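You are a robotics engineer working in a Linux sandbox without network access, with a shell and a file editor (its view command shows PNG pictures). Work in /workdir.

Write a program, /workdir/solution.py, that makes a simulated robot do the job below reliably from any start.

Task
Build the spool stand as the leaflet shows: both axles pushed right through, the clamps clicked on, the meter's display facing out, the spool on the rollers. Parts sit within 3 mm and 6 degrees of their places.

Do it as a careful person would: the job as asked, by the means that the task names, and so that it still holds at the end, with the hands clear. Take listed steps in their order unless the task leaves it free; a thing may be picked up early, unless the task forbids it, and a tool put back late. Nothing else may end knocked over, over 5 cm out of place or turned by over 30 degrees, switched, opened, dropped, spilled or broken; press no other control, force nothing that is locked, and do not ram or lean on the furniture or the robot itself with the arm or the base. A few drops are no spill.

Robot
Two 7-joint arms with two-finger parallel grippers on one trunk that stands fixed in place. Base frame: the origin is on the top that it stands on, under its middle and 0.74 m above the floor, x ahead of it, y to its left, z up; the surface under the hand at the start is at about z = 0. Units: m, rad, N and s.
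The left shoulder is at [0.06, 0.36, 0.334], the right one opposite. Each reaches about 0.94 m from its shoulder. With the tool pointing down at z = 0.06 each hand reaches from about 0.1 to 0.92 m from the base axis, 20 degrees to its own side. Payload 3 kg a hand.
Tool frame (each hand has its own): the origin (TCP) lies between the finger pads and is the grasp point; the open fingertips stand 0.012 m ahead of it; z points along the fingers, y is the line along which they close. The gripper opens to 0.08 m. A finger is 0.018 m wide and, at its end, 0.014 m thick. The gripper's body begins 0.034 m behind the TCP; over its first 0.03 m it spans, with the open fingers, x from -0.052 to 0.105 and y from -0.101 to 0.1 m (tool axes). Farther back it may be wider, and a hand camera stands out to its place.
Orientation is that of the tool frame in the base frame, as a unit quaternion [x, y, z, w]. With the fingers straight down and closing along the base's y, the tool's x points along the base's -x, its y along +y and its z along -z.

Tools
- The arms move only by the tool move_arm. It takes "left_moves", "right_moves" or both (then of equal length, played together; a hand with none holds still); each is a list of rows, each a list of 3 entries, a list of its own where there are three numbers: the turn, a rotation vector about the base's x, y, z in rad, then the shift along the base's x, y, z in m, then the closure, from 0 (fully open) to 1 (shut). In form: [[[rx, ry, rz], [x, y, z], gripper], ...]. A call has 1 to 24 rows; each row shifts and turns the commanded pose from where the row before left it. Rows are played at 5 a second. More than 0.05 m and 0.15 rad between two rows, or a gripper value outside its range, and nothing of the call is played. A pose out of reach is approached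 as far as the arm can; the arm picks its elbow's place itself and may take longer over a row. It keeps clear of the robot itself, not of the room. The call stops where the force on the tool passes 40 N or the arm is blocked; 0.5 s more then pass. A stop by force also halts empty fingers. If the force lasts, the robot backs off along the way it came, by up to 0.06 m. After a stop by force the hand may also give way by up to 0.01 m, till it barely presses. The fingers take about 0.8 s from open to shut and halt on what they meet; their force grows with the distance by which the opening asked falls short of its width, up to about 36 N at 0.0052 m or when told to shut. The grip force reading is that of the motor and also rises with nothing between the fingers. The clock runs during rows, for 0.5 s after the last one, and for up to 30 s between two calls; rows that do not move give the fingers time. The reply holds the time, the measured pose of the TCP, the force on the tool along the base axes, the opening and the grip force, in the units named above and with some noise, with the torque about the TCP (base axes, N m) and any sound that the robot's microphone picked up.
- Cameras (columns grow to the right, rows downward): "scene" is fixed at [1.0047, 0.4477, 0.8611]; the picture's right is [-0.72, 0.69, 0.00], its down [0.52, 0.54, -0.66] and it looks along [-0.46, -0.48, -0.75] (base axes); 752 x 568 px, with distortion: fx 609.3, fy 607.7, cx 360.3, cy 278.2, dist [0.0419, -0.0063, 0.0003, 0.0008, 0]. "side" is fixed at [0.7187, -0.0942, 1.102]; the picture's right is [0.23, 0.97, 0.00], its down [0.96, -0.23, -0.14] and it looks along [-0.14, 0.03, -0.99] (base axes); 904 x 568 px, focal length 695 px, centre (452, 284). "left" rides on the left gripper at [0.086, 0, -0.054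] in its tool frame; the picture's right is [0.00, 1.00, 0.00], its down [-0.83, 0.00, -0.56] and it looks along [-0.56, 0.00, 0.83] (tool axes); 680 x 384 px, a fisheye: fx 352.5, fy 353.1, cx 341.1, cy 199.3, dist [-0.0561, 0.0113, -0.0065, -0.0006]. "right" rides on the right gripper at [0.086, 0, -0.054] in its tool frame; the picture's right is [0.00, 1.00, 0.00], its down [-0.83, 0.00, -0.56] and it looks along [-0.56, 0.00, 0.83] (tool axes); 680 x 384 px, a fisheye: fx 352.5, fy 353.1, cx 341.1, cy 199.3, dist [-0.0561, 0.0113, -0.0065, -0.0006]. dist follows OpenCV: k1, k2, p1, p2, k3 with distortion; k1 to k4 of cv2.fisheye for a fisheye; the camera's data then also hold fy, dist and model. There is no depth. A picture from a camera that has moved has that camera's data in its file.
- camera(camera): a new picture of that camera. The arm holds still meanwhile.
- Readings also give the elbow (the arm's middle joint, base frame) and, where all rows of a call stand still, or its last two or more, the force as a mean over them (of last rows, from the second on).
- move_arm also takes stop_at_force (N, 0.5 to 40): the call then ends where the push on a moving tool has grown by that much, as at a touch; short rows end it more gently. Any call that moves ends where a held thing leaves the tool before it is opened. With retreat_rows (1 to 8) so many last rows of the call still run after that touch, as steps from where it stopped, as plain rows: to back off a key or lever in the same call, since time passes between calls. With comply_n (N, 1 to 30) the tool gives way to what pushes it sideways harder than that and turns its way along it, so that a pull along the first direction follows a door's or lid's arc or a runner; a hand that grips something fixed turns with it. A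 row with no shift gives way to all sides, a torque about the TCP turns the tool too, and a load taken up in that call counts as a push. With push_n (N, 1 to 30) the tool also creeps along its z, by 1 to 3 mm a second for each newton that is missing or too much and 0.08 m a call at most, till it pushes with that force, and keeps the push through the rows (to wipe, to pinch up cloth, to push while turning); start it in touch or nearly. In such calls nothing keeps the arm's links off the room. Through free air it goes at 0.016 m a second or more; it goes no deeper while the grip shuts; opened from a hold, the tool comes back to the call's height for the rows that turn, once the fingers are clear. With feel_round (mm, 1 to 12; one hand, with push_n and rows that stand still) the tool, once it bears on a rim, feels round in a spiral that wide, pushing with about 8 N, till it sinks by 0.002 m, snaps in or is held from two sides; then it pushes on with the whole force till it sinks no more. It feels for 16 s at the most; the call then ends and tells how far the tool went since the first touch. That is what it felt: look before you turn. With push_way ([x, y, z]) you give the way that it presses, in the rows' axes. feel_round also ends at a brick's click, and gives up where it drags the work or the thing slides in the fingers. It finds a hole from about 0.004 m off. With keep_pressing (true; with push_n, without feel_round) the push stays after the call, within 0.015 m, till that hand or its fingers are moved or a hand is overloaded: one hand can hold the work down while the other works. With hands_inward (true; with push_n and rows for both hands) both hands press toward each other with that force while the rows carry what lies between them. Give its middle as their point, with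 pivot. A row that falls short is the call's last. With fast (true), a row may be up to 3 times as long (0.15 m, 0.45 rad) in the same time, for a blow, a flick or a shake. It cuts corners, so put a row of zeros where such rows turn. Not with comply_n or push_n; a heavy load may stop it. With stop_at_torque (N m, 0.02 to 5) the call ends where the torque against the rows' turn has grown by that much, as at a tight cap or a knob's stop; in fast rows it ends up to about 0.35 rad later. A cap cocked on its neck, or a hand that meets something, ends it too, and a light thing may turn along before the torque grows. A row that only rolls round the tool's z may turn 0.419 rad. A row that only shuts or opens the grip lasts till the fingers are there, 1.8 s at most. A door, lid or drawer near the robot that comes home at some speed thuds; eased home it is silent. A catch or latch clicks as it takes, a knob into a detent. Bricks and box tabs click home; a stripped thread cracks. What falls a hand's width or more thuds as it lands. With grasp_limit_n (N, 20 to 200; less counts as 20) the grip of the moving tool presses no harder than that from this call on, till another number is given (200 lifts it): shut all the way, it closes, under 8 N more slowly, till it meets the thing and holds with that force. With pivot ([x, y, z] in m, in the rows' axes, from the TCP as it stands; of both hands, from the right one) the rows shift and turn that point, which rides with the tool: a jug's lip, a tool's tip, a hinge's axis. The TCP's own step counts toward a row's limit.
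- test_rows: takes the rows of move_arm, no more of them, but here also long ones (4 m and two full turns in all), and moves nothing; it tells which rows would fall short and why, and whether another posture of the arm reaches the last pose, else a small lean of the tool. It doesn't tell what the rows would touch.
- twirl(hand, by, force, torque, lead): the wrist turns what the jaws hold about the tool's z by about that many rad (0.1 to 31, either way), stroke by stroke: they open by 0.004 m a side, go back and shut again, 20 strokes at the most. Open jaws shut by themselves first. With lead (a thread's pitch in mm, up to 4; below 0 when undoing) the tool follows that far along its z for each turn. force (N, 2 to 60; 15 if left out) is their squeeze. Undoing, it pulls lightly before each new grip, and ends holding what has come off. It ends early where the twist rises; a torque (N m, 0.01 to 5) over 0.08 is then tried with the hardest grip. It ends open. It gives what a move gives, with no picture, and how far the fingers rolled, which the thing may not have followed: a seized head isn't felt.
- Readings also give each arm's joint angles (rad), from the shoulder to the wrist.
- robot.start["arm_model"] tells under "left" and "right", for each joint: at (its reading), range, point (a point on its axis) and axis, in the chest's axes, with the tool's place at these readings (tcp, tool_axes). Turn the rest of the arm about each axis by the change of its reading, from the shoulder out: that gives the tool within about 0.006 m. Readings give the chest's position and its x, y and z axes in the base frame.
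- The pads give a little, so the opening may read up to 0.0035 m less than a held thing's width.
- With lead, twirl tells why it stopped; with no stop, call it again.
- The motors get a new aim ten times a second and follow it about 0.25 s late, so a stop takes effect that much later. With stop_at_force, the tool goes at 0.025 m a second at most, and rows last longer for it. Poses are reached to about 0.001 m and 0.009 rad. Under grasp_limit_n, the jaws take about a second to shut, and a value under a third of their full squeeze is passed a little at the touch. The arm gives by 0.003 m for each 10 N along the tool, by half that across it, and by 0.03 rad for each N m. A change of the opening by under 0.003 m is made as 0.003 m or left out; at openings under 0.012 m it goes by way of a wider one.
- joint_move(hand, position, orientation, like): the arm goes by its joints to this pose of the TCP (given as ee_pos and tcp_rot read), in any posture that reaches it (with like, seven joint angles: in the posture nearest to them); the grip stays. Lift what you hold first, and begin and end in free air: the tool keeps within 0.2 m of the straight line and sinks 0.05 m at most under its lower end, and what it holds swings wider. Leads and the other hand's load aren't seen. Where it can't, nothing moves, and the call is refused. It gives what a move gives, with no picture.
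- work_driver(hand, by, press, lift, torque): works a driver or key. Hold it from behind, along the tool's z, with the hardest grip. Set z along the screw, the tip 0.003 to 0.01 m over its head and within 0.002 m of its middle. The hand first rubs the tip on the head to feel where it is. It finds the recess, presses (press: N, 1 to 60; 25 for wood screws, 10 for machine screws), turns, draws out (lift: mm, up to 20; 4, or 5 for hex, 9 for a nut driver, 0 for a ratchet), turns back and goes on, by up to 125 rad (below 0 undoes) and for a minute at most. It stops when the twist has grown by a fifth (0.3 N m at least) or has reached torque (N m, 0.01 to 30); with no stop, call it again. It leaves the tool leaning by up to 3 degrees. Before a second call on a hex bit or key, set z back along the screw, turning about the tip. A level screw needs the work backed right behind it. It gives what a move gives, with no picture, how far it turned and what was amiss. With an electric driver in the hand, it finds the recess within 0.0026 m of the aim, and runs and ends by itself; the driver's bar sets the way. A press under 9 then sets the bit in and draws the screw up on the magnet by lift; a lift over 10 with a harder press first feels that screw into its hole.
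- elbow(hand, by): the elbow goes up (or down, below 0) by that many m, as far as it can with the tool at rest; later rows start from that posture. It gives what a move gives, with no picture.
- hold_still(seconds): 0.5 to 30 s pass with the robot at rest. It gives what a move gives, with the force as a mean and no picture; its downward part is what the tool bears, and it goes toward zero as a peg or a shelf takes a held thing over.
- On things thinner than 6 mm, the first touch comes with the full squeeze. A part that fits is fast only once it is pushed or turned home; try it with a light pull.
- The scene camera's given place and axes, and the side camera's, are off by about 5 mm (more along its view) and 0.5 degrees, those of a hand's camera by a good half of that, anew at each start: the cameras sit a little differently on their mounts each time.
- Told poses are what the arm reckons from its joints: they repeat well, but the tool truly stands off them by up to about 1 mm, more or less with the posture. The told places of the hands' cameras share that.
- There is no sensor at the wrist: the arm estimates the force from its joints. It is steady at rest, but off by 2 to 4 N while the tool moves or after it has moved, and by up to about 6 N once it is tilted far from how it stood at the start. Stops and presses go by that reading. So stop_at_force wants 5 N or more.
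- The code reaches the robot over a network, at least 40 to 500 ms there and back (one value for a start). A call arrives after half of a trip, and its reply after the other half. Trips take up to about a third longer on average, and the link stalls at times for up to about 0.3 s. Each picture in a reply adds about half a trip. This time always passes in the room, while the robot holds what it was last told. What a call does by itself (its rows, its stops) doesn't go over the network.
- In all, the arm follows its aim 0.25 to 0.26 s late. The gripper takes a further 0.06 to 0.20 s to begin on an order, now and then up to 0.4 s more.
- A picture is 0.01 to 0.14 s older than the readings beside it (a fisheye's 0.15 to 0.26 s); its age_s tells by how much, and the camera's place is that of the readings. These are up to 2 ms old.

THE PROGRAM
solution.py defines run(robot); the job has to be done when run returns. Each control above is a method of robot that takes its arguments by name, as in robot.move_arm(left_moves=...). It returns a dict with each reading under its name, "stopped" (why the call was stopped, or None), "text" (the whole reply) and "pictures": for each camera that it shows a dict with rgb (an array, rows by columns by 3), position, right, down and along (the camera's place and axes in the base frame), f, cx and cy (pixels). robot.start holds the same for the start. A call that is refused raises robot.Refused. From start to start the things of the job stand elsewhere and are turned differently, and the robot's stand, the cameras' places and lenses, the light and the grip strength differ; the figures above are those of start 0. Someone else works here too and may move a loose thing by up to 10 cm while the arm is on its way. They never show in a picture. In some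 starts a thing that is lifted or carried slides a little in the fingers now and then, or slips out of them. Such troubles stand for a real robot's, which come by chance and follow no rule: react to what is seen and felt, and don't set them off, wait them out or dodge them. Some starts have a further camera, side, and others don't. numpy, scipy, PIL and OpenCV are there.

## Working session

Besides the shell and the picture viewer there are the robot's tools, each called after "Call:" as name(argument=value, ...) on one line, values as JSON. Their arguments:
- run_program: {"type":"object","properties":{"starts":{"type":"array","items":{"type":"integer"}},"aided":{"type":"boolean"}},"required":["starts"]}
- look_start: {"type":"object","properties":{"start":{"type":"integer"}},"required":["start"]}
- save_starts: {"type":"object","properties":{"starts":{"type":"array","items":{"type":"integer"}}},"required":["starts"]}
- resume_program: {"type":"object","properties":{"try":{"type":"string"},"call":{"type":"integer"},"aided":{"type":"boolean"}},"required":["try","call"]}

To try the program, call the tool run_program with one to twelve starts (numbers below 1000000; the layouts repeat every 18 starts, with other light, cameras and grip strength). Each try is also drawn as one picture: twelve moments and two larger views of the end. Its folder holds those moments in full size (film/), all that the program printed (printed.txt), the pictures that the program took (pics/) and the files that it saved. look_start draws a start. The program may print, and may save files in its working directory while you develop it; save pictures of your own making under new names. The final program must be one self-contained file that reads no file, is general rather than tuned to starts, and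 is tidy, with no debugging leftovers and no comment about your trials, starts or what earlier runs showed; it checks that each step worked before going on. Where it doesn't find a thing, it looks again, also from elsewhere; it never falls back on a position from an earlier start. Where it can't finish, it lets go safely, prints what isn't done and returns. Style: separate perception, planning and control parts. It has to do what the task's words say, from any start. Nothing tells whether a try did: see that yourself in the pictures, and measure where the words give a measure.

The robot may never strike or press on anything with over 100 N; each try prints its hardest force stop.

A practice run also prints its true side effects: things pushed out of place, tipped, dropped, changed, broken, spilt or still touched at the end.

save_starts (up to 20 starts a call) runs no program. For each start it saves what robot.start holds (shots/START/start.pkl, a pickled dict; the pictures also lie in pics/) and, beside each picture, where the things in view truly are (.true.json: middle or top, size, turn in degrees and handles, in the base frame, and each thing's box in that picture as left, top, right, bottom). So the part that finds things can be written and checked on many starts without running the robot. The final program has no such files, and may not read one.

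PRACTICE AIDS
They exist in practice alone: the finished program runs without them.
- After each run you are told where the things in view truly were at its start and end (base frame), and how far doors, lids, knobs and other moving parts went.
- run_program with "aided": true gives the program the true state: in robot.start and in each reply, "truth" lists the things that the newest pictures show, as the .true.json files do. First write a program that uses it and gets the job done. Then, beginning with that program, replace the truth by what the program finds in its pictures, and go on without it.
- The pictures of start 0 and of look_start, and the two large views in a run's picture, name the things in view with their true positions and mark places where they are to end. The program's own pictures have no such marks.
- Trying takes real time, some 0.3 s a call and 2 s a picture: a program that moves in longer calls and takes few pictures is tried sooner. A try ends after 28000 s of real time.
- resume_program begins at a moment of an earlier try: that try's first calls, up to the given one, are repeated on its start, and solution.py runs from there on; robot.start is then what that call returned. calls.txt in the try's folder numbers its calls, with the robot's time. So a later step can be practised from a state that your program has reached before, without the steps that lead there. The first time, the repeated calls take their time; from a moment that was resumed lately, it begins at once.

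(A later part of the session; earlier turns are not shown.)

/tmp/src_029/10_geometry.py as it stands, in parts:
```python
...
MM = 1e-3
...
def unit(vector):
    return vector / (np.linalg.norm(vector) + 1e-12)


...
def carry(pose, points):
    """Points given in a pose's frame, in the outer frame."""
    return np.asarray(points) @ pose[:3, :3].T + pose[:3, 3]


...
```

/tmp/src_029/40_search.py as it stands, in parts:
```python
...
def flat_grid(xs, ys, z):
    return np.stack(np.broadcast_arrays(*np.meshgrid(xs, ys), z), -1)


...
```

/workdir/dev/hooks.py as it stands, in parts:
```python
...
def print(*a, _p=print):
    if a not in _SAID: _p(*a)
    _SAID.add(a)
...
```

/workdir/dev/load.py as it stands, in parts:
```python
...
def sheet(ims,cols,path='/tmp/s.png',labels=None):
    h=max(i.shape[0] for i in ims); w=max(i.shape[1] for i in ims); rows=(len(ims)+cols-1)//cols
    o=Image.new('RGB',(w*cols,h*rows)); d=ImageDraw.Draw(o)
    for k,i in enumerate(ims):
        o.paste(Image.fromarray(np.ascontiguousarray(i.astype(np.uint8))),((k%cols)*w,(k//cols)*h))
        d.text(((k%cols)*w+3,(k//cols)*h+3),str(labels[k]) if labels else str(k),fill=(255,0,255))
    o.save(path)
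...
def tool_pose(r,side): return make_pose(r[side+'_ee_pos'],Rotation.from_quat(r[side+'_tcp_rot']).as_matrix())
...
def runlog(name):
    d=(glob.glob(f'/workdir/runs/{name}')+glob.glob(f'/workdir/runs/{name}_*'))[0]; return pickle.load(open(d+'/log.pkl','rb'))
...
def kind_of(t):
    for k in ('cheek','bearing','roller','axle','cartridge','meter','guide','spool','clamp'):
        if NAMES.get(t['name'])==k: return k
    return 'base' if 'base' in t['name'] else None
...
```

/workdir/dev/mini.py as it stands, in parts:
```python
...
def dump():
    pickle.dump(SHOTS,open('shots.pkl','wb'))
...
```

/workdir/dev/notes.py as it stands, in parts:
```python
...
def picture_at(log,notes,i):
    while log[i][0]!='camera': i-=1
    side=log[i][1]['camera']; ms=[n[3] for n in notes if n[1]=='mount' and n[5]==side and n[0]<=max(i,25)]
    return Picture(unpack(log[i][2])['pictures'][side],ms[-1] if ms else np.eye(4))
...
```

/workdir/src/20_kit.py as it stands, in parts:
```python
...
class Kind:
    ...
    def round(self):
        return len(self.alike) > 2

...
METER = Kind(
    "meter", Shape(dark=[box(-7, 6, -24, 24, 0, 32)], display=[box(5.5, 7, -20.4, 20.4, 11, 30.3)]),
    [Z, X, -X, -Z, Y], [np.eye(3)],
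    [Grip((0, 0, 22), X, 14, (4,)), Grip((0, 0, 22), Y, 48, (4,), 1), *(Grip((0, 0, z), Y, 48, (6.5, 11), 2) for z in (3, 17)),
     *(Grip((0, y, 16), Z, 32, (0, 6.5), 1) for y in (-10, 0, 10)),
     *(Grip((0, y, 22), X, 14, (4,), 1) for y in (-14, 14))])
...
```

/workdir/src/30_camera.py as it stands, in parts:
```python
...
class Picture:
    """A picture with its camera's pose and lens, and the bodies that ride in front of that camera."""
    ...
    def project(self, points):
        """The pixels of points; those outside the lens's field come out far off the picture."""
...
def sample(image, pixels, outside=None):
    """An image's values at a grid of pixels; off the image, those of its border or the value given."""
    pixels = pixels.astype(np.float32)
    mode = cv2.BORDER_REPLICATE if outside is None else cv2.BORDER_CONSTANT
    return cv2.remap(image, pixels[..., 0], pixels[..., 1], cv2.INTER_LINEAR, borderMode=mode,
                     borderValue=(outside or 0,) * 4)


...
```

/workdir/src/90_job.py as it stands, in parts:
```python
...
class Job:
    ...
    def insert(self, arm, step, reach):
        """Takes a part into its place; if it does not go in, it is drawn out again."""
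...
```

```bash
cd /workdir && cat src/80_con* src/30_cam*
```

```text
# ---------------------------------------------------------------------------------------------
# Control
# ---------------------------------------------------------------------------------------------

def tool_at_start(robot, side):
    return make_pose(robot.start[f"{side}_ee_pos"], Rotation.from_quat(robot.start[f"{side}_tcp_rot"]).as_matrix())


class Blocked(Trouble):
    """An arm has not got to where it was sent."""


class Slip(Trouble):
    """A part has left the hand."""

    def __init__(self, part):
        super().__init__(f"the {part.kind.name} slipped out of the hand")
        self.part = part


class Arm:
    """One arm with its gripper and camera, and the part that it holds."""

    def __init__(self, robot, side):
        start = robot.start
        self.robot, self.side, self.reply = robot, side, start
        chest = make_pose(start["chest position"], Rotation.from_matrix(start["chest axes"]).as_matrix().T)
        self.chain = Chain(start["arm_model"][side], chest)
        self.aim, self.opening, self.mount = self.pose, WIDEST, np.eye(4)
        self.load, self.grasp, self.misses, self.snaps, self.parked = None, None, 0, 0, False

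    def read(self, name):
        return np.array(self.reply[f"{self.side}_{name}"])

    @property
    def pose(self):
        return make_pose(self.read("ee_pos"), Rotation.from_quat(self.read("tcp_rot")).as_matrix())

    @property
    def joints(self):
        return self.read("joint angles")

    @property
    def width(self):
        return float(self.read("grip_width")) / MM

    @property
    def holds(self):
        """Whether the jaws stand as far apart as the grasp is wide."""
        return 0.6 * self.grasp.grip.width < self.width < self.grasp.grip.width + 3

    def bodies(self, pose):
        """The hand and its load with the tool at a pose."""
        hand = Body(hand_shape(round(max(self.width, self.opening))), pose)
        return [hand, Body(self.load.shape, pose @ invert(self.grasp.pose))] if self.load else [hand]

    def command(self, name, **arguments):
        try:
            self.reply = getattr(self.robot, name)(**arguments)
        except self.robot.Refused as refusal:
            raise Trouble(f"the robot refused: {refusal}") from refusal
        self.snaps += "snap" in self.reply["text"]

    def raise_elbow(self):
        self.command("elbow", hand=self.side, by=0.3)

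    def photograph(self):
        return self.robot.camera(camera=self.side)["pictures"][self.side]

    def look(self):
        return Picture(self.photograph(), self.mount, [Body(fingers_shape(round(self.width)), self.pose)])

    def play(self, poses, step=0.045, wait=0, touch=None):
        """Moves the tool through poses. With `touch` (N) it stops at a touch, and tells whether it got through."""
        rows, closure = [], 1 - self.opening / WIDEST
        for start, end in zip([self.aim, *poses], poses):
            rotation, shift = turn_between(start, end), (end - start)[:3, 3]
            count = int(np.ceil(max(np.linalg.norm(shift) / step, np.linalg.norm(rotation) / 0.14) - 1e-6))
            rows += [[(rotation / count).tolist(), (shift / count).tolist(), closure] for _ in range(count)]
        rows += [[[0, 0, 0], [0, 0, 0], closure]] * wait
        stopped, options, self.parked = None, {"stop_at_force": touch} if touch else {}, False
        while rows and not stopped:
            self.command("move_arm", **{f"{self.side}_moves": rows[:24]}, **options)
            rows, stopped = rows[24:], self.reply["stopped"]
        self.aim = poses[-1] if len(poses) else self.aim
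        fell_short = distance(self.aim, self.pose) > 0.02
        if stopped or fell_short:
            self.aim = self.pose
        if self.load:
            self.load.pose = self.pose @ invert(self.grasp.pose)
            if not self.holds or "left the tool" in (stopped or ""):
                part, self.load = self.load, None
                raise Slip(part)
        if stopped and not (touch and "as much as was asked" in stopped):
            raise Blocked(f"the {self.side} arm was {stopped}")
        if fell_short and not stopped:
            raise Blocked(f"the {self.side} arm fell short")
        return not stopped

    def shift(self, vector, **options):
        return self.play([moved(self.aim, vector)], **options)

    def settle(self, goal, way, within):
        """Corrects the aim until the tool and its load read as being in line with a pose."""
        marks = carry(invert(self.pose), self.load.corners) if self.load else np.zeros((1, 3))
        for _ in range(5):
            shift, rotation = (goal - self.pose)[:3, 3], turn_between(self.pose, goal)
            if np.linalg.norm(np.cross(carry(goal, marks) - carry(self.pose, marks), way), axis=1).max() < within:
                return
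            rotation *= np.abs(rotation) > 0.35 * DEG
            self.play([moved(self.aim, 0.8 * (shift - way * (shift @ way)), 0.6 * rotation)], wait=1)

    def set_jaws(self, opening):
        self.opening = opening
        self.play([], wait=2)

    def take(self, part, grasp, twist=0.0):
        """Closes in on a part from a little way back, and grips it, which turns it by the twist."""
        goal, opening = moved(part.pose @ grasp.pose, rotation=twist * Z), self.opening
        self.play([backed(goal, 0.03)], step=0.01, wait=1)
        self.settle(goal, goal[:3, 2], 0.7 * MM)
        self.shift(goal[:3, 2] * (goal[:3, 2] @ (goal - self.pose)[:3, 3]), step=0.004, wait=1, touch=8)
        if distance(self.pose, goal) < 3.5 * MM:
            part.pose = goal @ invert(grasp.pose)
            self.grasp = grasp.as_measured(part, self.pose)
            self.set_jaws(0)
            if self.holds:
                self.load, self.misses = part, 0
                part.held, part.missed = True, ()
                return
        part.missed += (goal,)
        self.let_go(opening)
        raise Trouble(f"the {self.side} hand missed the {part.kind.name}")

    def push(self, goal, way, step):
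        """Pushes the load along a way, as a step asks; tells whether the tool got to its goal."""
        def short():
            return way @ (goal - self.pose)[:3, 3] / MM

        self.shift((short() + step.beyond) * MM * way, step=step.pace * MM, wait=1, touch=step.touch)
        NOTE("push", self.load, self.load.pose, short(), (self.reply["stopped"], self.read("force"), invert(goal) @ self.pose))
        return short() < step.slack

    def press(self):
        """Presses the load down firmly, and eases off again."""
        self.shift(-18 * MM * Z, step=1.5 * MM, touch=28)
        NOTE("click", self.load, self.load.pose, self.snaps, (self.reply["stopped"], self.read("force")))
        self.play([self.pose], wait=1)

    def let_go(self, opening):
        """Opens the jaws and draws back along the fingers."""
        if self.load:
            self.load.held, self.load = False, None
        self.set_jaws(opening)
        self.shift(-0.045 * self.aim[:3, 2], step=0.012, wait=2)


# ---------------------------------------------------------------------------------------------
# Perception: pictures and edge fitting
# ---------------------------------------------------------------------------------------------

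class Picture:
    """A picture with its camera's pose and lens, and the bodies that ride in front of that camera."""

    def __init__(self, data, mount=np.eye(4), screens=()):
        self.rgb = np.asarray(data["rgb"], np.float32)
        axes = Rotation.from_matrix(np.column_stack([data["right"], data["down"], data["along"]])).as_matrix()
        self.pose = make_pose(data["position"], axes) @ mount
        self.size = np.array(self.rgb.shape[1::-1])
        self.focal = np.array([data["f"], data.get("fy", data["f"])])
        self.centre = np.array([data["cx"], data["cy"]])
        self.fisheye = data.get("model") == "fisheye"
        self.dist = np.array(data.get("dist", np.zeros(5)), float)
        self.screens = list(screens)
        self.classes = None

    @property
    def eye(self):
        return self.pose[:3, 3]

    def project(self, points):
        """The pixels of points; those outside the lens's field come out far off the picture."""
        x, y, z = np.moveaxis((points - self.eye) @ self.pose[:3, :3], -1, 0)
        off_axis = np.arctan2(np.hypot(x, y), z)
        if self.fisheye:
            scale = off_axis * np.polyval([*self.dist[::-1], 1], off_axis ** 2) / (np.hypot(x, y) + 1e-12)
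            u, v = x * scale, y * scale
        else:
            k1, k2, p1, p2, k3 = self.dist
            x, y = x / np.maximum(z, 1e-6), y / np.maximum(z, 1e-6)
            square = x * x + y * y
            scale = np.polyval([k3, k2, k1, 1], square)
            u = x * scale + 2 * p1 * x * y + p2 * (square + 2 * x * x)
            v = y * scale + 2 * p2 * x * y + p1 * (square + 2 * y * y)
        pixels = np.stack([u, v], -1) * self.focal + self.centre
        return np.where(off_axis[..., None] < (1.06 if self.fisheye else 0.85), pixels, -1000.0)

    def inside(self, pixels, border):
        return ((pixels > border) & (pixels < self.size - 1 - border)).all(-1)

    def shows(self, points, others):
        """Which points are in the picture with nothing in front of them."""
        shown = self.inside(self.project(points), 5)
        for body in (*self.screens, *others):
            shown[shown] = ~body.hides(self.eye, points[shown])
        return shown


def sample(image, pixels, outside=None):
    """An image's values at a grid of pixels; off the image, those of its border or the value given."""
    pixels = pixels.astype(np.float32)
    mode = cv2.BORDER_REPLICATE if outside is None else cv2.BORDER_CONSTANT
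    return cv2.remap(image, pixels[..., 0], pixels[..., 1], cv2.INTER_LINEAR, borderMode=mode,
                     borderValue=(outside or 0,) * 4)


def find_steps(picture, pixels, normals, reach):
    """The offsets and weights of the clearest steps in colour along a line through each pixel."""
    pitch = 1 / 3
    offsets = np.arange(-reach - 2, reach + 2, pitch)
    lines = pixels[:, None] + offsets[:, None] * normals[:, None]
    tangents = normals[:, None, ::-1] * (1, -1)
    colours = sum(sample(picture.rgb, lines + side * tangents) for side in (-2, -1, 0, 1, 2)) / 5
    slope = np.linalg.norm(gaussian_filter1d(colours, 0.7 / pitch, axis=1, order=1), axis=2) / pitch
    before, here, after = slope[:, :-2], slope[:, 1:-1], slope[:, 2:]
    contrast = np.maximum(here - 2.5, 0) / (colours[:, 1:-1].mean(2) + 40)
    weights = np.where((here >= before) & (here > after), contrast / (contrast + 0.06), 0)
    places = offsets[1:-1] + pitch * np.clip((before - after) / (2 * (before - 2 * here + after) - 1e-9), -1, 1)
    best = np.argsort(-weights, axis=1)[:, :3 + int(reach / 4)]
    return np.take_along_axis(places, best, 1).T, np.take_along_axis(weights, best, 1).T


def visible_edges(picture, body, others, frame, most):
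    """Pixels on a body's edges, their normals, and how they move along these as the body moves in a frame."""
    points, tangents = body.shape.edges(carry(invert(body.pose), picture.eye))
    points, tangents = carry(body.pose, points), tangents @ body.pose[:3, :3].T
    along = (picture.project(points + 0.1 * MM * tangents) - picture.project(points)) / 0.1
    length = np.linalg.norm(along, axis=1)
    chosen = np.flatnonzero(picture.shows(points, others) & (length > 0.3) & (length < 50))
    chosen = chosen[np.linspace(0, len(chosen) - 1, min(most, len(chosen))).astype(int)]
    points, normals = points[chosen], along[chosen, ::-1] * (1, -1) / length[chosen, None]
    pixels = picture.project(points)
    slopes = np.column_stack([((picture.project(points + 1e-6 * axis) - pixels) * normals).sum(1) / 1e-6
                              for axis in frame[:3, :3].T])
    return pixels, normals, np.hstack([slopes, np.cross(carry(invert(frame), points), slopes)])


def fit_edges(body, pictures, others, spread, frame=None):
    """Lays a body's edges on those in the pictures; gives its pose and the share of its edges found.

    `spread` tells how far (mm along, then degrees about the axes of `frame`) the body may be from its
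    pose. The search starts from many poses within that, and then narrows in on the best of them.
    """
    frame = make_pose(body.middle) if frame is None else frame
    spread = np.array(spread) * np.repeat([MM, DEG], 3)
    random = np.random.default_rng(0)
    change, found = np.zeros(6), 0.0

    def changed():
        return frame @ make_pose(change[:3], turn(change[3:])) @ invert(frame) @ body.pose

    for starts, share, most in ((120, 1.0, 160), (30, 0.25, 300), (1, 0.0, 700), (1, 0.0, 700)):
        views = [visible_edges(picture, Body(body.shape, changed()), others, frame, most) for picture in pictures]
        slopes = np.vstack([view[2] for view in views]) * spread
        if len(slopes) < 12:
            return changed(), 0.0
        scatter = share * np.sqrt((slopes ** 2).sum(1).mean())
        steps = [find_steps(picture, *view[:2], np.clip(3 * scatter, 4, 48))
                 for picture, view in zip(pictures, views) if len(view[0])]
        places, weights = (np.hstack(column).astype(np.float32, "C") for column in zip(*steps))
        tries = random.normal(0, 1.2 * share, (starts, 6))
        tries[0] = 0
        trust = min(0.6, 150 / len(slopes))
        for width in np.geomspace(np.clip(scatter / 2.5, 1, 6), 1.2 if starts > 1 else 0.7, 7):
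            misses = places - (tries @ slopes.T).astype(np.float32)[:, None]
            pulls = weights * np.exp(-0.5 * (misses / np.float32(width)) ** 2)
            total = pulls.sum(1)
            weighted = (trust / width * total / (total + 0.3))[..., None] * slopes
            pull = np.einsum("kmi,km->ki", weighted, (pulls * misses).sum(1) / (total + 1e-9))
            pull -= tries + change / spread
            tries += np.linalg.solve(weighted.transpose(0, 2, 1) @ slopes + np.eye(6), pull[..., None])[..., 0]
        best = np.argmax(pulls.max(1).mean(1) - 0.004 * ((tries + change / spread) ** 2).sum(1))
        change += tries[best] * spread
        found = ((np.abs(misses[best]) < 1.2) & (weights > 0.25)).any(0).mean()
    return changed(), found
```

```bash
cd /workdir && export OMP_NUM_THREADS=1 && cat dev/notes.py | head -70 && python dev/notes.py 030_start51 385:520 display confirm held trouble 2>&1 | cut -c1-220 | head -70 && python dev/notes.py 030_start51 -p 393,395,397,463
```

```text
"""notes.py RUN [kinds/whats filter] [-p idx,idx] : prints notes with errors against the truth; draws pictures"""
import sys; sys.path.insert(0,'/workdir/dev')
from load import *
def fmt(x):
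    if isinstance(x,(float,np.floating)): return '%.2f'%x
    if isinstance(x,np.ndarray): return str(np.round(six(x),1)) if x.shape==(4,4) else str(np.round(x,2))
    if isinstance(x,(tuple,list)): return '('+' '.join(fmt(y) for y in x)+')'
    return str(x)[:60]
def truth_err(log,i,kind,pose):
    if kind is None or pose is None or kind not in KIND: return None
    while i>0 and log[i][0]!='camera': i-=1
    m=carry(pose,KIND[kind].shape.middle); T=[t for t in (log[i][2].get('truth') or []) if kind_of(t)==kind]
    if not T: return None
    t=min(T,key=lambda t:np.linalg.norm(np.array(t['centre'])-m)); return (m-t['centre'])*1000
def picture_at(log,notes,i):
    while log[i][0]!='camera': i-=1
    side=log[i][1]['camera']; ms=[n[3] for n in notes if n[1]=='mount' and n[5]==side and n[0]<=max(i,25)]
    return Picture(unpack(log[i][2])['pictures'][side],ms[-1] if ms else np.eye(4))
if __name__=='__main__':
    log,notes=runlog(sys.argv[1]); a=sys.argv[2:]
    if a and a[0]=='-p':
        ims=[]; labs=[]
        for i in map(int,a[1].split(',')):
            ns=[n for n in notes if n[0]==i and n[2] in KIND and n[1] not in('misfit',)]
            last={}
            for n in ns: last[(n[1],n[2],len(last) if n[1]=='cheek' else 0)]=Body(KIND[n[2]].shape,n[3])
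            ims.append(overlay(picture_at(log,notes,i),list(last.values()) if len(a)<3 else [])); labs.append(i)
        sheet(ims,2,labels=labs)
    else:
        lo,hi=0,1e9
        if a and ':' in a[0]: lo,hi=map(int,a.pop(0).split(':'))
        for i,what,kind,pose,x,y in notes:
            if lo<=i<=hi and (what not in('go','mount','cheek','load','state') and not a or what in a or kind in a and what not in('cheek',)):
                e=truth_err(log,i,kind,pose) if what not in('push','click','misfit') else None
                print(i,what,kind or '', (str(np.round(six(pose),1)) if what in('stand','mount') else ''),fmt(x),fmt(y),'' if e is None else 'err '+str(np.round(e,1)))
388 held guide  0 [416.7 -61.   19.9  -0.3   0.   -0.1] err [ 1.8 -0.4  0.8]
393 confirm meter  1.00 (0.90 True) err [ 1.2  0.1 -0.1]
393 display meter  0.14 (0.00 -0.10 0.00 0.14) err [ 1.2  0.1 -0.1]
395 confirm meter  0.85 (0.67 True) err [1.4 0.7 0. ]
395 display meter  0.00 (-0.41 0.00 0.00 0.00) err [1.4 0.7 0. ]
397 confirm meter  1.00 (0.92 True) err [ 1.3 -0.2 -0.1]
397 display meter  0.14 (0.00 -0.08 0.00 0.14) err [ 1.3 -0.2 -0.1]
399 confirm meter  0.79 (0.85 False) err [ 2.2 -1.1 -1.7]
407 held meter  3 [ 497.7 -194.2  133.4  138.8  -81.1   40.2] err [3.  3.2 5.8]
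407 held meter  0 [ 499.9 -190.7  140.5  137.2  -83.    39. ] err [3.3 3.3 5.9]
410 display meter  0.10 (0.10 0.00 -0.25 0.00) err [3.3 3.3 6.9]
416 held meter  0 [510.8  90.2 167.3 109.  -40.7 -23.1] err [ 5.6  4.9 -1.1]
420 display meter  0.00 (-1.31 0.00 -0.02 0.00) err [ 5.6  4.9 -1.1]
425 held meter  0 [515.   86.8 164.5  78.1 -69.8 -23.8] err [ 6.6  0.4 -1.7]
429 display meter  0.18 (0.00 0.00 0.18 0.00) err [ 6.6  0.4 -1.7]
434 held meter  0 [512.4  89.5 125.4  77.1 -77.5   4.2] err [ 7.   1.2 -0. ]
437 display meter  0.27 (0.08 0.00 0.27 0.00) err [ 7.   1.2 -0. ]
442 held meter  0 [513.5  87.1 128.  116.8  92.7 -89.5] err [1.1 5.8 4.3]
446 display meter  0.00 (0.00 0.00 0.00 -0.04) err [1.1 5.8 4.3]
451 held meter  0 [ 513.    88.9  127.1  -41.7 -125.7   82.1] err [2.1 3.1 6.7]
455 display meter  0.08 (0.00 0.00 0.00 0.08) err [2.1 3.1 6.7]
460 held meter  0 [510.7  86.6 133.1 107.3 128.7 -65.6] err [-1.2  3.6  6.8]
463 display meter  0.94 (0.00 -1.25 0.00 0.94) err [0.8 1.6 8.8]
472 confirm meter  0.82 (0.83 True) err [ 0.1  0.8 -0. ]
472 display meter  0.00 (0.00 0.00 0.00 0.00) err [ 0.1  0.8 -0. ]
474 confirm meter  0.87 (0.31 True) err [ 0.7 -1.4 -0. ]
481 held meter  1 [585.7 -58.1  38.4  -0.3   0.    0.2] err [ 0.5  0.1 -0.9]
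486 held meter  0 [584.3 -60.   19.1  -0.1  -0.3   0.1] err [ 1.3  0.  -0.8]
493 confirm spool  0.79 (0.94 True) err [ 1.9  0.7 -0.1]
496 confirm spool  0.83 (0.72 True) err [ 0.4  0.2 -0.5]
504 held spool  0 [502.5 -58.6 144.9  -0.3 -14.7   0.3] err [ 1.2  0.4 -0.5]
512 held spool  0 [500.1 -59.2 123.5   0.  -14.7   0.9] err [ 0.9  0.3 -0.8]
```

View /tmp/s.png

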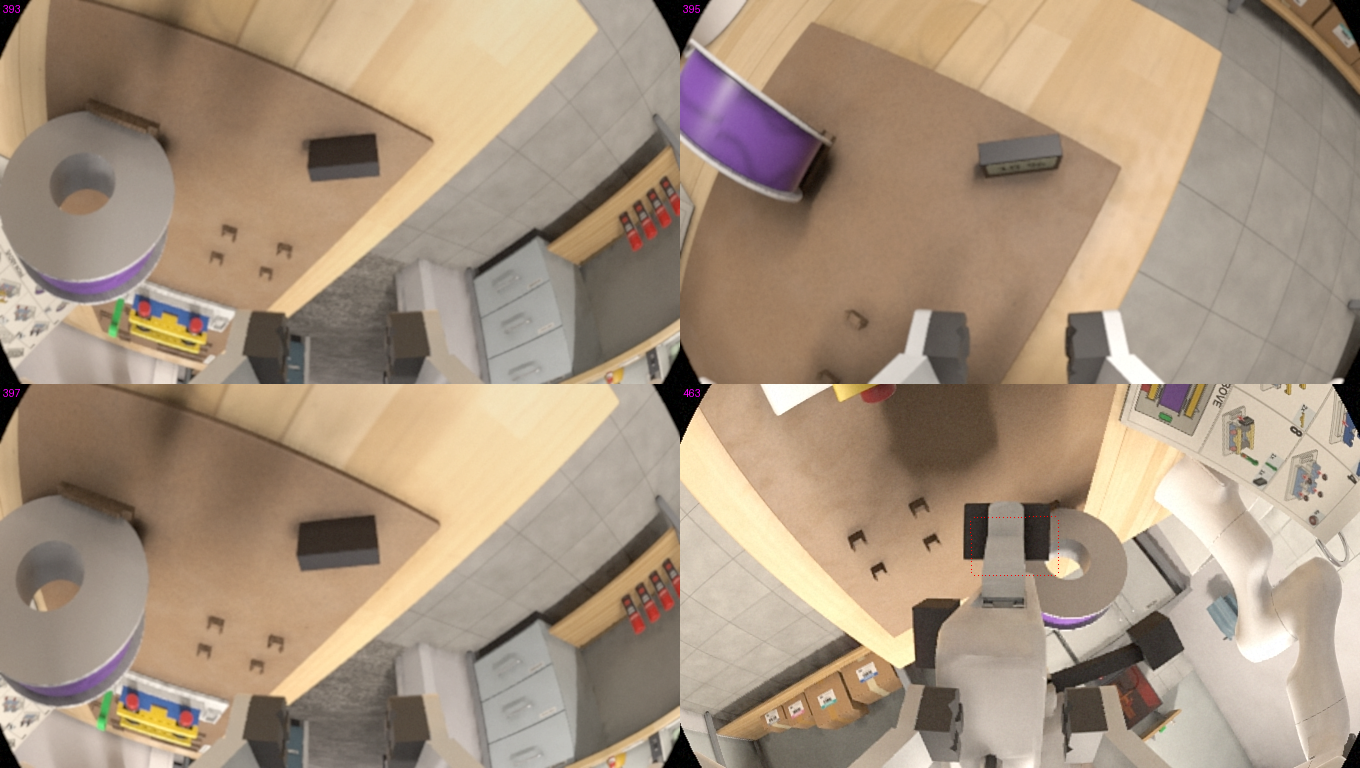

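```bash
cd /workdir && cat src/40_search* && cat dev/load.py && cat dev/hooks.py
```

```text
# ---------------------------------------------------------------------------------------------
# Perception: finding things by their colours
# ---------------------------------------------------------------------------------------------

# Classes of pixels: the mean and the spread of their tints, counted from the board's own tint.
PIXEL_CLASSES = {
    "board": ((0, 0, -0.15), (0.05, 0.05, 0.4)), "wood": ((-0.08, -0.05, 0.5), (0.07, 0.07, 0.3)),
    "brown": ((0.13, -0.14, -0.7), (0.06, 0.07, 0.4)), "shade": ((0.05, -0.03, -1.6), (0.15, 0.13, 0.4)),
    "grey": ((-0.19, 0.19, 0.3), (0.06, 0.06, 0.4)), "dark": ((-0.16, 0.17, -0.9), (0.06, 0.06, 0.45)),
    "blue": ((-0.6, 0.73, -0.5), (0.17, 0.15, 0.7)), "purple": ((0.35, 0.95, -0.6), (0.2, 0.2, 0.7)),
    "red": ((0.6, 0.16, -0.6), (0.28, 0.1, 0.7)), "orange": ((0.33, -0.3, -0.3), (0.14, 0.2, 0.5)),
    "green": ((-1.2, -0.6, -0.1), (0.35, 0.2, 0.6)), "yellow": ((-0.03, -0.85, 0.2), (0.08, 0.25, 0.6)),
    "display": ((-0.26, 0, 0), (0.05, 0.06, 0.35)),
}
# How much a class of pixels speaks for a part's colour; any class that isn't named speaks against it.
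LIKENESS = {
    "grey": {"grey": 1, "dark": 0.5},
    "steel": {"grey": 1, "dark": 1, "shade": 0.3, "red": 0.3, "brown": 0, "orange": 0, "board": -0.3},
    "dark": {"dark": 1, "shade": 1, "grey": 0.8, "brown": 0.2, "red": -0.3, "board": -0.5},
    "red": {"red": 1.5, "shade": 0.3, "brown": 0.3, "orange": 0.3, "dark": 0, "grey": -0.3, "board": -0.3},
    "orange": {"orange": 1, "brown": 0.5, "red": 0.3, "shade": 0, "board": -0.3, "wood": -0.5},
    "blue": {"blue": 1}, "purple": {"purple": 1}, "green": {"green": 1}, "yellow": {"yellow": 1},
    "display": {"display": 1.5, "wood": 0.3, "grey": 0, "board": 0.3, "dark": 0, "brown": 0, "shade": 0},
    "board": {"board": 1, "brown": 1, "shade": 1}, "anything": dict.fromkeys(PIXEL_CLASSES, 1),
}
VOTES = {colour: np.float32([likeness.get(name, -1) for name in PIXEL_CLASSES])
         for colour, likeness in LIKENESS.items()}


def tints(picture):
    """For each pixel the logarithms of red over green, of blue over green, and of green."""
    red, green, blue = np.moveaxis(np.log(cv2.GaussianBlur(picture.rgb, None, 0.6) + 4), -1, 0)
    return np.stack([red - green, blue - green, green], -1)


def is_brown(tint):
    return (tint[..., 0] > 0.08) & (tint[..., 0] - tint[..., 1] > 0.25)


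def flat_grid(xs, ys, z):
    return np.stack(np.broadcast_arrays(*np.meshgrid(xs, ys), z), -1)


def covers(shape, pose, points):
    """Whether points lie clearly over or under a level slab."""
    points = carry(invert(pose), points)
    return ((points > shape.low + 3 * MM) & (points < shape.high - 3 * MM))[..., :2].all(-1)


def find_board(pictures):
    """The board's pose, as the outline with the darker brown inside and the brighter wood outside."""
    centre, span = np.array([0.45, 0, 0]), np.arange(-200, 201) * 4 * MM
    grid = flat_grid(span, span, 0.0)
    contrast = 0
    for picture in pictures:
        tint = sample(tints(picture), picture.project(centre + grid + BOARD.middle), 0)
        brown, light = np.float32(is_brown(tint)), tint[..., 2]
        around = cv2.GaussianBlur(brown * light, None, 4) / (cv2.GaussianBlur(brown, None, 4) + 1e-3)
        contrast = contrast + brown * np.clip(light - around, -0.12, 0.12)
    matches = []
    for yaw in np.arange(-90, 90, 2) * DEG:
        outside = (np.abs(grid[80:-80, 80:-80] @ turn(yaw * Z)) - BOARD.high)[..., :2].max(-1)
        outline = np.float32(np.sign(outside) * (np.abs(outside) < 12 * MM))
        _, score, _, (column, row) = cv2.minMaxLoc(cv2.matchTemplate(contrast, outline, cv2.TM_CCORR))
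        matches.append((score, make_pose(centre + grid[row + 120, column + 120], turn(yaw * Z))))
    return fit_edges(Body(BOARD, highest(matches)), pictures, [], (6, 6, 0.1, 0.01, 0.01, 1))[0]


def mottled(tint, classes):
    """The patches in which warm tints change from bead to bead, as they do on the cartridge."""
    warm = np.float32([name in ("board", "wood", "brown", "orange") for name in PIXEL_CLASSES])[classes]
    share, mean, square = (cv2.GaussianBlur(warm * (tint[..., 0] - tint[..., 1]) ** k, None, 2.5) for k in range(3))
    patches = np.uint8(warm * (square * share - mean ** 2) > (0.075 * share) ** 2)
    patches = cv2.morphologyEx(patches, cv2.MORPH_CLOSE, np.ones((3, 3)))
    return cv2.morphologyEx(patches, cv2.MORPH_OPEN, np.ones((7, 7))) > 0


def classify(picture, board):
    """The class of each pixel; the board that the picture shows tells its exposure and colour cast."""
    tint = tints(picture)
    points = carry(board, flat_grid(np.linspace(-0.15, 0.15, 30), np.linspace(-0.43, 0.43, 86), BOARD_TOP))
    pixels = picture.project(points.reshape(-1, 3))
    seen = sample(tint, pixels[None], 0)[0]
    seen = seen[is_brown(seen)]
    tint -= np.median(seen, axis=0) if len(seen) > 30 else np.float32([0.2, -0.24, 4.7])
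    costs = [(((tint - np.float32(mean)) / np.float32(spread)) ** 2).sum(-1) + np.float32(2 * np.log(spread).sum())
             for mean, spread in PIXEL_CLASSES.values()]
    classes = np.argmin(costs, axis=0).astype(np.uint8)
    classes[mottled(tint, classes)] = list(PIXEL_CLASSES).index("orange")
    return classes


class Evidence:
    """What a picture says for and against each colour; if `novel`, only beyond what known bodies account for."""

    def __init__(self, picture, known, novel):
        self.picture, self.known = picture, known
        self.explained = np.zeros(picture.classes.shape, bool)
        outlines = {}
        for body in (*picture.screens, *known) if novel else ():
            for colour, wire in zip(body.shape.colours, body.shape.wires):
                pixels = picture.project(carry(body.pose, wire))
                pixels = pixels[pixels[:, 0] > -999].round().astype(np.int32)
                if len(pixels) > 2:
                    mask = outlines.setdefault(colour, np.zeros(picture.classes.shape, np.uint8))
                    cv2.fillConvexPoly(mask, cv2.convexHull(pixels), 1)
        for colour, mask in outlines.items():
            self.explained |= (cv2.dilate(mask, np.ones((5, 5))) > 0) & (VOTES[colour][picture.classes] >= 0)
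        self.maps = {}

    def votes(self, colour, pixels):
        if colour not in self.maps:
            votes = VOTES[colour][self.picture.classes]
            self.maps[colour] = np.where(self.explained, np.minimum(votes, 0), votes)
        return sample(self.maps[colour], pixels, 0)

    def support(self, body, shifts=np.zeros((1, 3)), rays=20):
        """For each of a body's colours: its votes at some shifts, summed over its area, and that area."""
        picture = self.picture
        towards = body.middle - picture.eye
        axes = turn(swing(Z, unit(towards)))
        flat = (body.corners - picture.eye) @ axes
        flat = flat[:, :2] / np.maximum(flat[:, 2:], 10 * MM)
        low, high = flat.min(0), flat.max(0)
        pitch = np.sqrt(np.prod(high - low)) / rays
        ways = flat_grid(*(np.arange(a + pitch / 2, b, pitch) for a, b in zip(low, high)), 1.0).reshape(-1, 3) @ axes.T
        entries = body.entries(picture.eye, picture.eye + ways)
        hit = np.isfinite(entries.min(0))
        points = picture.eye + ways[hit] * entries.min(0)[hit, None]
        shown = picture.shows(points, self.known)
        colours = np.array(body.shape.colours)[entries.argmin(0)[hit][shown]]
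        pixels = picture.project(points[shown] + shifts[:, None])
        rows = [np.r_[self.votes(colour, pixels[:, colours == colour]).sum(1), (colours == colour).sum()]
                if colour in colours else np.zeros(len(shifts) + 1) for colour in dict.fromkeys(body.shape.colours)]
        return np.array(rows) * pitch ** 2 * np.linalg.norm(towards)


def agreement(body, views):
    """How well the pictures agree with a body's colours, the worst of them counting most; from -1 to about 1."""
    votes, areas = sum(view.support(body) for view in views).T
    overall = votes.sum() / (areas.sum() + 1e-9)
    return (overall + min([overall, *(votes / (areas + 1e-9))[areas > 0.12 * areas.sum()]])) / 2


def standing_out(body, views):
    """How well the pictures agree with a body's colours, less what speaks for these all round it as well."""
    shifts = 1.2 * body.shape.radius * np.array([rotation[0] for rotation in turns(Z, 8)])
    support = sum(view.support(body, shifts, 10).sum(0) for view in views)
    return agreement(body, views) - max(0.0, np.median(support[:-1]) / (support[-1] + 1e-9))


def patch_likeness(mark, views, grid, pitch):
    """How much the pictures show a patch of a mark's colours and size at each point of a level grid."""
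    total, weight = 0, 0.3
    for view in views:
        pixels = view.picture.project(grid)
        sharpness = view.picture.inside(pixels, 5) * 0.3 / np.linalg.norm(grid - view.picture.eye, axis=-1)
        votes = np.max([view.votes(colour, pixels) for colour in mark.by_colour], axis=0)
        total, weight = total + sharpness * np.maximum(2 * votes - 1, 0), weight + sharpness
    too_big = np.ones((2 * int(mark.radius / pitch) + 3,) * 2)
    return cv2.morphologyEx(cv2.GaussianBlur(total / weight, None, 0.25 * mark.radius / pitch), cv2.MORPH_TOPHAT, too_big)


def likely_places(kind, views, board, most, around=None, tumbled=False):
    """Where on the bench, or round a place, the pictures show a kind's mark at its usual height or at any."""
    mark, pitch = kind.mark, 3 * MM
    centre, half = BENCH.middle, BENCH.high - BENCH.middle
    if around is not None:
        centre, half = carry(invert(board), around), np.full(3, 0.04 + mark.radius)
    spans = [middle + np.arange(-size - 0.12, size + 0.12, pitch) for middle, size in zip(centre[:2], half)]
    heights = np.arange(4, 80, 8) * MM if tumbled else [mark.middle[2] - kind.shape.low[2]]
    flat = np.array([flat_grid(*spans, BOARD_TOP + height) for height in heights])
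    grids = carry(board, flat)
    likeness = np.array([patch_likeness(mark, views, grid, pitch) for grid in grids])
    likeness *= covers(BENCH, board, grids[0]) & (np.abs(flat[0] - centre) < half)[..., :2].all(-1)
    places = []
    while len(places) < most and likeness.max() > 0.06:
        places.append(grids[np.unravel_index(likeness.argmax(), likeness.shape)])
        likeness[:, np.linalg.norm((grids[0] - places[-1])[..., :2], axis=-1) < 0.6 * mark.radius + 8 * MM] = 0
    return places


def distinct(kind, rotations, by):
    """Those of some rotations that make a part look different from all before them."""
    kept = np.zeros((1, 3, 3))
    for rotation in rotations:
        if np.abs(rotation @ kind.alike - kept[:, None]).max((2, 3)).min() > by:
            kept = np.vstack([kept, [rotation]])
    return kept[1:]


def resting_poses(kind, place, ground, ups):
    """The ways in which a part can lie on level ground with its mark over a place and one of some sides up."""
    slenderness = 2 * kind.shape.radius / (kind.shape.high - kind.shape.low).min()
    yaws = turns(Z, 12 + 2 * int(1.5 * slenderness))
    for rotation in distinct(kind, (yaw @ turn(swing(unit(up), Z)) for up in ups for yaw in yaws), 0.1):
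        body = Body(kind.shape, make_pose(place - rotation @ kind.mark.middle, rotation))
        yield moved(body.pose, (ground - body.corners[:, 2].min()) * Z)


def tumbled_poses(kind, place):
    """Poses in which a part has its mark at a place, turned in all ways."""
    rotations = distinct(kind, Rotation.random(2000, 0).as_matrix(), 0.22 if kind.round else 0.36)
    return [make_pose(place - rotation @ kind.mark.middle, rotation) for rotation in rotations]


def best_shift(shape, pose, views, shifts):
    support = sum(view.support(Body(shape, pose), shifts)[:, :-1].sum(0) for view in views)
    return support.max(), moved(pose, shifts[support.argmax()])


def match_colours(kind, poses, views, tumbled):
    """Those of some poses that fit the colours in the pictures best, once they are shifted and turned a little."""
    steps = np.linspace(-1, 1, 5 if tumbled else 9) * (8 * MM + 0.25 * kind.mark.radius)
    shifts = np.array(list(itertools.product(steps, steps, steps if tumbled else [0])))
    axes, sizes = (np.eye(3), (16, 10, 6, 3)) if tumbled else ([Z], (7, 3))
    matches = [best_shift(kind.shape, pose, views, shifts) for pose in poses]
    for _, pose in sorted(matches, key=lambda match: -match[0])[:3 + 5 * tumbled]:
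        for size, axis in itertools.product(sizes, axes):
            middle = carry(pose, kind.shape.middle)
            pose = highest(best_shift(kind.shape, moved(pose, rotation=k * size * DEG * axis, about=middle), views, shifts / 4)
                           for k in (-1, 0, 1))
        yield pose
"""exec all src files into a namespace: from load import *"""
import glob, pickle, sys, time, json
sys.path.insert(0,'/workdir/dev')
for _f in sorted(glob.glob('/workdir/src/*.py')): exec(compile(open(_f).read(),_f,'exec'),globals())
from PIL import Image, ImageDraw
np.set_printoptions(precision=2,suppress=True,linewidth=200)
def start(n): return pickle.load(open(f'/workdir/shots/{n}/start.pkl','rb'))
STARTS=[*range(20),21,24,34,1000,5003,77777]
def sheet(ims,cols,path='/tmp/s.png',labels=None):
    h=max(i.shape[0] for i in ims); w=max(i.shape[1] for i in ims); rows=(len(ims)+cols-1)//cols
    o=Image.new('RGB',(w*cols,h*rows)); d=ImageDraw.Draw(o)
    for k,i in enumerate(ims):
        o.paste(Image.fromarray(np.ascontiguousarray(i.astype(np.uint8))),((k%cols)*w,(k//cols)*h))
        d.text(((k%cols)*w+3,(k//cols)*h+3),str(labels[k]) if labels else str(k),fill=(255,0,255))
    o.save(path)
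def overlay(pic,bodies,others=(),centre=None,w=680,h=384,z=1.0,gam=0.75):
    u0=pic.size/2 if centre is None else (pic.project(np.array(centre)) if len(centre)==3 else np.array(centre))
    M=np.array([[z,0,w/2-u0[0]*z],[0,z,h/2-u0[1]*z]])
    im=cv2.warpAffine(pic.rgb,M,(w,h),flags=cv2.INTER_CUBIC); im=(255*(np.clip(im,0,255)/255)**gam).astype(np.uint8)
    for b in bodies:
        px,_,_=visible_edges(pic,b,[o for o in (*others,*bodies) if o is not b],np.eye(4),5000)
        for q in (px-u0)*z+[w/2,h/2]:
            if z>1.5: cv2.circle(im,(int(round(q[0])),int(round(q[1]))),1,(255,0,0),-1)
            elif 0<=q[0]<w-1 and 0<=q[1]<h-1: im[int(round(q[1])),int(round(q[0]))]=(255,0,0)
    return im
def tool_pose(r,side): return make_pose(r[side+'_ee_pos'],Rotation.from_quat(r[side+'_tcp_rot']).as_matrix())
def six(p): return np.r_[p[:3,3]*1000,Rotation.from_matrix(p[:3,:3]).as_rotvec(degrees=True)]
KIND={'cheek':CHEEK,'bearing':BEARING,'roller':ROLLER,'axle':AXLE,'cartridge':CARTRIDGE,'meter':METER,'guide':GUIDE,'spool':SPOOL,'clamp':CLAMP,'base':BASE}
def truth_things(n):
    T={}
    for f in glob.glob(f'/workdir/shots/{n}/pics/*.true.json'):
        for t in json.load(open(f))['things']: T[(t['name'],tuple(t['centre']))]=t
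    return list(T.values())
def unpack(r):
    r=dict(r); r['pictures']={k:dict(v,rgb=cv2.imdecode(v['rgb'],-1)) for k,v in r['pictures'].items()}; return r
@lru_cache(maxsize=2)
def runlog(name):
    d=(glob.glob(f'/workdir/runs/{name}')+glob.glob(f'/workdir/runs/{name}_*'))[0]; return pickle.load(open(d+'/log.pkl','rb'))
class Replay:
    """plays a recorded run back, call by call"""
    class Refused(Exception): pass
    def __init__(s,name): s.log,s.notes=runlog(name); s.start=unpack(s.log[0][2]); s.i=0
    def __getattr__(s,n):
        def f(**k):
            s.i+=1
            if s.i>=len(s.log): raise EOFError('end of log')
            if s.log[s.i][0]!=n: raise EOFError(f'call {s.i}: {n} vs {s.log[s.i][0]}')
            return unpack(s.log[s.i][2])
        return f
def log_truth(log,upto=None):
    T={}
    for c in log[:upto]:
        t=c[2].get('truth') or []
        if isinstance(t,dict): t=[x for v in t.values() for x in (v['things'] if isinstance(v,dict) else v)]
        for x in t: T[(x['name'],tuple(np.round(x.get('centre',x.get('top')),3)))]=x
    return list(T.values())
NAMES={'side cheek':'cheek','red bearing':'bearing','flanged roller':'roller','knobbed axle':'axle','desiccant cartridge':'cartridge','humidity meter':'meter','filament guide':'guide','sample spool':'spool','bearing clamp':'clamp'}
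def kind_of(t):
    for k in ('cheek','bearing','roller','axle','cartridge','meter','guide','spool','clamp'):
        if NAMES.get(t['name'])==k: return k
    return 'base' if 'base' in t['name'] else None
def compare(scene,T,verbose=False):
    out=[]; used=set()
    for t in T:
        k=kind_of(t)
        if not k: continue
        c=np.array(t.get('centre',t.get('top')))
        ps=[p for p in scene.parts if p.kind.name==k]
        if not ps: out.append(f'MISSING {k}'); continue
        p=min(ps,key=lambda p:np.linalg.norm(p.middle-c)); e=(p.middle-c)*1000
        if np.linalg.norm(e)>12: out.append(f'MISSING {k}@{c}'); continue
        used.add(p)
        if verbose or np.linalg.norm(e)>3: out.append(f'{k} {np.round(e,1)}')
    for p in scene.parts:
        if p not in used and p.kind is not BASE: out.append(f'EXTRA {p.kind.name}@{np.round(p.middle,3)}')
    return out
def survey_pics(name):
    R=Replay(name); job=Job(R)
    shots={a:[(R.start['pictures'][a.side],a.pose)] for a in job.arms}; last={}
    for m,k,r in R.log[1:]:
        if m=='move_arm': last=r
        elif k.get('camera') in('left','right'):
            a=job.arms[k['camera']=='right']; shots[a].append((unpack(r)['pictures'][a.side],tool_pose(last,a.side)))
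            if sum(map(len,shots.values()))==10: break
    pics=[]
    for a in job.arms:
        a.mount=find_mount(shots[a]); pics+=[Picture(d,a.mount,[Body(fingers_shape(80),t)]) for d,t in shots[a][1:]]
    return R,job,pics,shots
PALETTE=np.uint8([(150,110,80),(240,220,170),(90,50,20),(0,0,0),(210,210,210),(80,80,80),(40,80,220),(150,50,200),(230,20,20),(255,140,0),(30,200,60),(255,240,0),(150,255,200)])
def job_at(run,i,robot=None):
    """the Job as it stood at the last state note at or before call i"""
    global find_board
    R=Replay(run); n=[n for n in R.notes if n[1]=='state' and n[0]<=i][-1]; st=n[5]
    keep,find_board=find_board,lambda p:st['board']; job=Job(R); find_board=keep; R.i=n[0]; s=job.scene
    s.board=st['board']; s.leaflet=[Body(LEAFLET,p) for p in st['leaflet']]
    for a,p in zip(job.arms,st.get('parked',(0,0))): a.parked=p
    s.parts=[Part(KIND[k].shape,p,KIND[k],None if sp is None else STEPS[sp],h,d) for k,p,sp,h,d in st['parts']]
    for a,(r,aim,op,m,ld,g) in zip(job.arms,st['arms']):
        a.reply,a.aim,a.opening,a.mount=r,aim,op,m
        if ld is not None: a.load=s.parts[ld]; a.grasp=Grasp(g[0],a.load.kind.grips[g[1]])
    return job,STEPS[n[4]]


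# ---- development hooks (not part of the final program)
import pickle as _pk, traceback as _tb, time as _tm
_LOG = []; _NOTES = []
def _pack(r):
    r = dict(r)
    r["pictures"] = {k: dict(v, rgb=cv2.imencode(".png", np.asarray(v["rgb"]), [cv2.IMWRITE_PNG_COMPRESSION, 1])[1]) for k, v in (r.get("pictures") or {}).items()}
    return r
class _Rec:
    def __init__(s, robot):
        s._r = robot; s.start = robot.start; s.Refused = robot.Refused; _LOG.append(("start", {}, _pack(robot.start)))
    def __getattr__(s, n):
        def f(**k):
            r = getattr(s._r, n)(**k); _LOG.append((n, k, _pack(r))); return r
        return f
def NOTE(what, part, pose, a, b):
    _NOTES.append((len(_LOG) - 1, what, part and part.kind.name, None if pose is None else pose.copy(), a, b))
_run = run
def run(robot):
    t = _tm.process_time()
    try: _run(_Rec(robot))
    except Exception: print(_tb.format_exc()[-900:])
    finally:
        _pk.dump((_LOG, _NOTES), open("log.pkl", "wb"))
        print("calls", len(_LOG) - 1, "pics", sum(c[0] == "camera" for c in _LOG), "cpu %.0f" % (_tm.process_time() - t))
_work_on = Job.advance
def _state(job):
    s = job.scene
    return dict(board=s.board, leaflet=[b.pose for b in s.leaflet], parked=[a.parked for a in job.arms],
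                parts=[(p.kind.name, p.pose.copy(), p.step and STEPS.index(p.step), p.held, p.display_seen) for p in s.parts],
                arms=[({k: v for k, v in a.reply.items() if k.startswith(a.side)}, a.aim, a.opening, a.mount, a.load and s.parts.index(a.load),
                       a.load and (a.grasp.pose, next(i for i, g in enumerate(a.load.kind.grips) if g is a.grasp.grip))) for a in job.arms])
_BEGAN = {}; _SAID = set()
def print(*a, _p=print):
    if a not in _SAID: _p(*a)
    _SAID.add(a)
def _w(job, step):
    if len(_LOG) - _BEGAN.setdefault(step, len(_LOG)) > 260: raise Exception("dev: too many calls in step %d" % STEPS.index(step))
    try: _work_on(job, step)
    finally: _NOTES.append((len(_LOG) - 1, "state", None, None, STEPS.index(step), _state(job)))
Job.advance = _w
```

```bash
cd /workdir && export OMP_NUM_THREADS=1 && cat > dev/disp_set.py <<'EOF'
import sys; sys.path.insert(0,'/workdir/dev')
from load import *
from notes import picture_at
out=[]
for d in sorted(glob.glob('/workdir/runs/02[3-9]_*')+glob.glob('/workdir/runs/030_*')):
    name=d.split('/')[-1]
    try: log,notes=runlog(name)
    except Exception as e: continue
    boards=[(n[0],n[5]['board']) for n in notes if n[1]=='state']
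    if not boards: continue
    last={}
    for n in notes:
        if n[2]=='meter' and n[1] in('display','held','seated'): last[n[0]]=n
    for i,n in last.items():
        if log[i][0]!='camera': continue
        p=picture_at(log,notes,i); side=log[i][1]['camera']
        j=i
        while log[j][0]=='camera': j-=1
        r=log[j][2]
        T=[t for t in (log[i][2].get('truth') or []) if kind_of(t)=='meter']
        bodies=[(s,tool_pose(r,s),round(r[s+'_grip_width']*1000)) for s in('left','right')]
        out.append(dict(run=name,i=i,what=n[1],pose=n[3],data=log[i][2]['pictures'][side],cam=p.pose,side=side,hands=bodies,board=boards[-1][1],truth=T[0] if T else None))
pickle.dump(out,open('/tmp/disp.pkl','wb')); print(len(out)); print(out[-1]['truth'])
EOF
time python dev/disp_set.py
```

```text
244
{'name': 'humidity meter', 'centre': [0.583, -0.06, 0.034], 'size': [0.048, 0.014, 0.032], 'yaw': 90.0, 'tilt': 0, 'foot_top_z': [0.018, 0.05]}
real	0m11.392s
user	0m7.121s
sys	0m3.511s
```

```bash
cd /workdir && export OMP_NUM_THREADS=1 && cat > /tmp/d1.py <<'EOF'
import sys; sys.path.insert(0,'/workdir/dev')
from load import *
D=pickle.load(open('/tmp/disp.pkl','rb'))
ims=[];labs=[]
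for k,d in enumerate(D):
    p=Picture(dict(d['data'],rgb=cv2.imdecode(d['data']['rgb'],-1))); p.pose=d['cam']
    pose=d['pose']; mid=carry(pose,METER.shape.middle)
    c=pose[:3,0]@unit(p.eye-mid); s=np.sign(c)
    g=flat_grid(np.linspace(-30,30,75)*s,np.linspace(38,-6,55),7*s)
    pts=carry(pose,np.roll(g,1,-1)*MM)
    im=sample(p.rgb,p.project(pts))
    ims.append(255*(im/255)**0.7); labs.append('%d %s%.1f'%(k,d['what'][0],c))
sheet(ims,18,labels=labs)
EOF
python /tmp/d1.py
```

```text
(no output)
```

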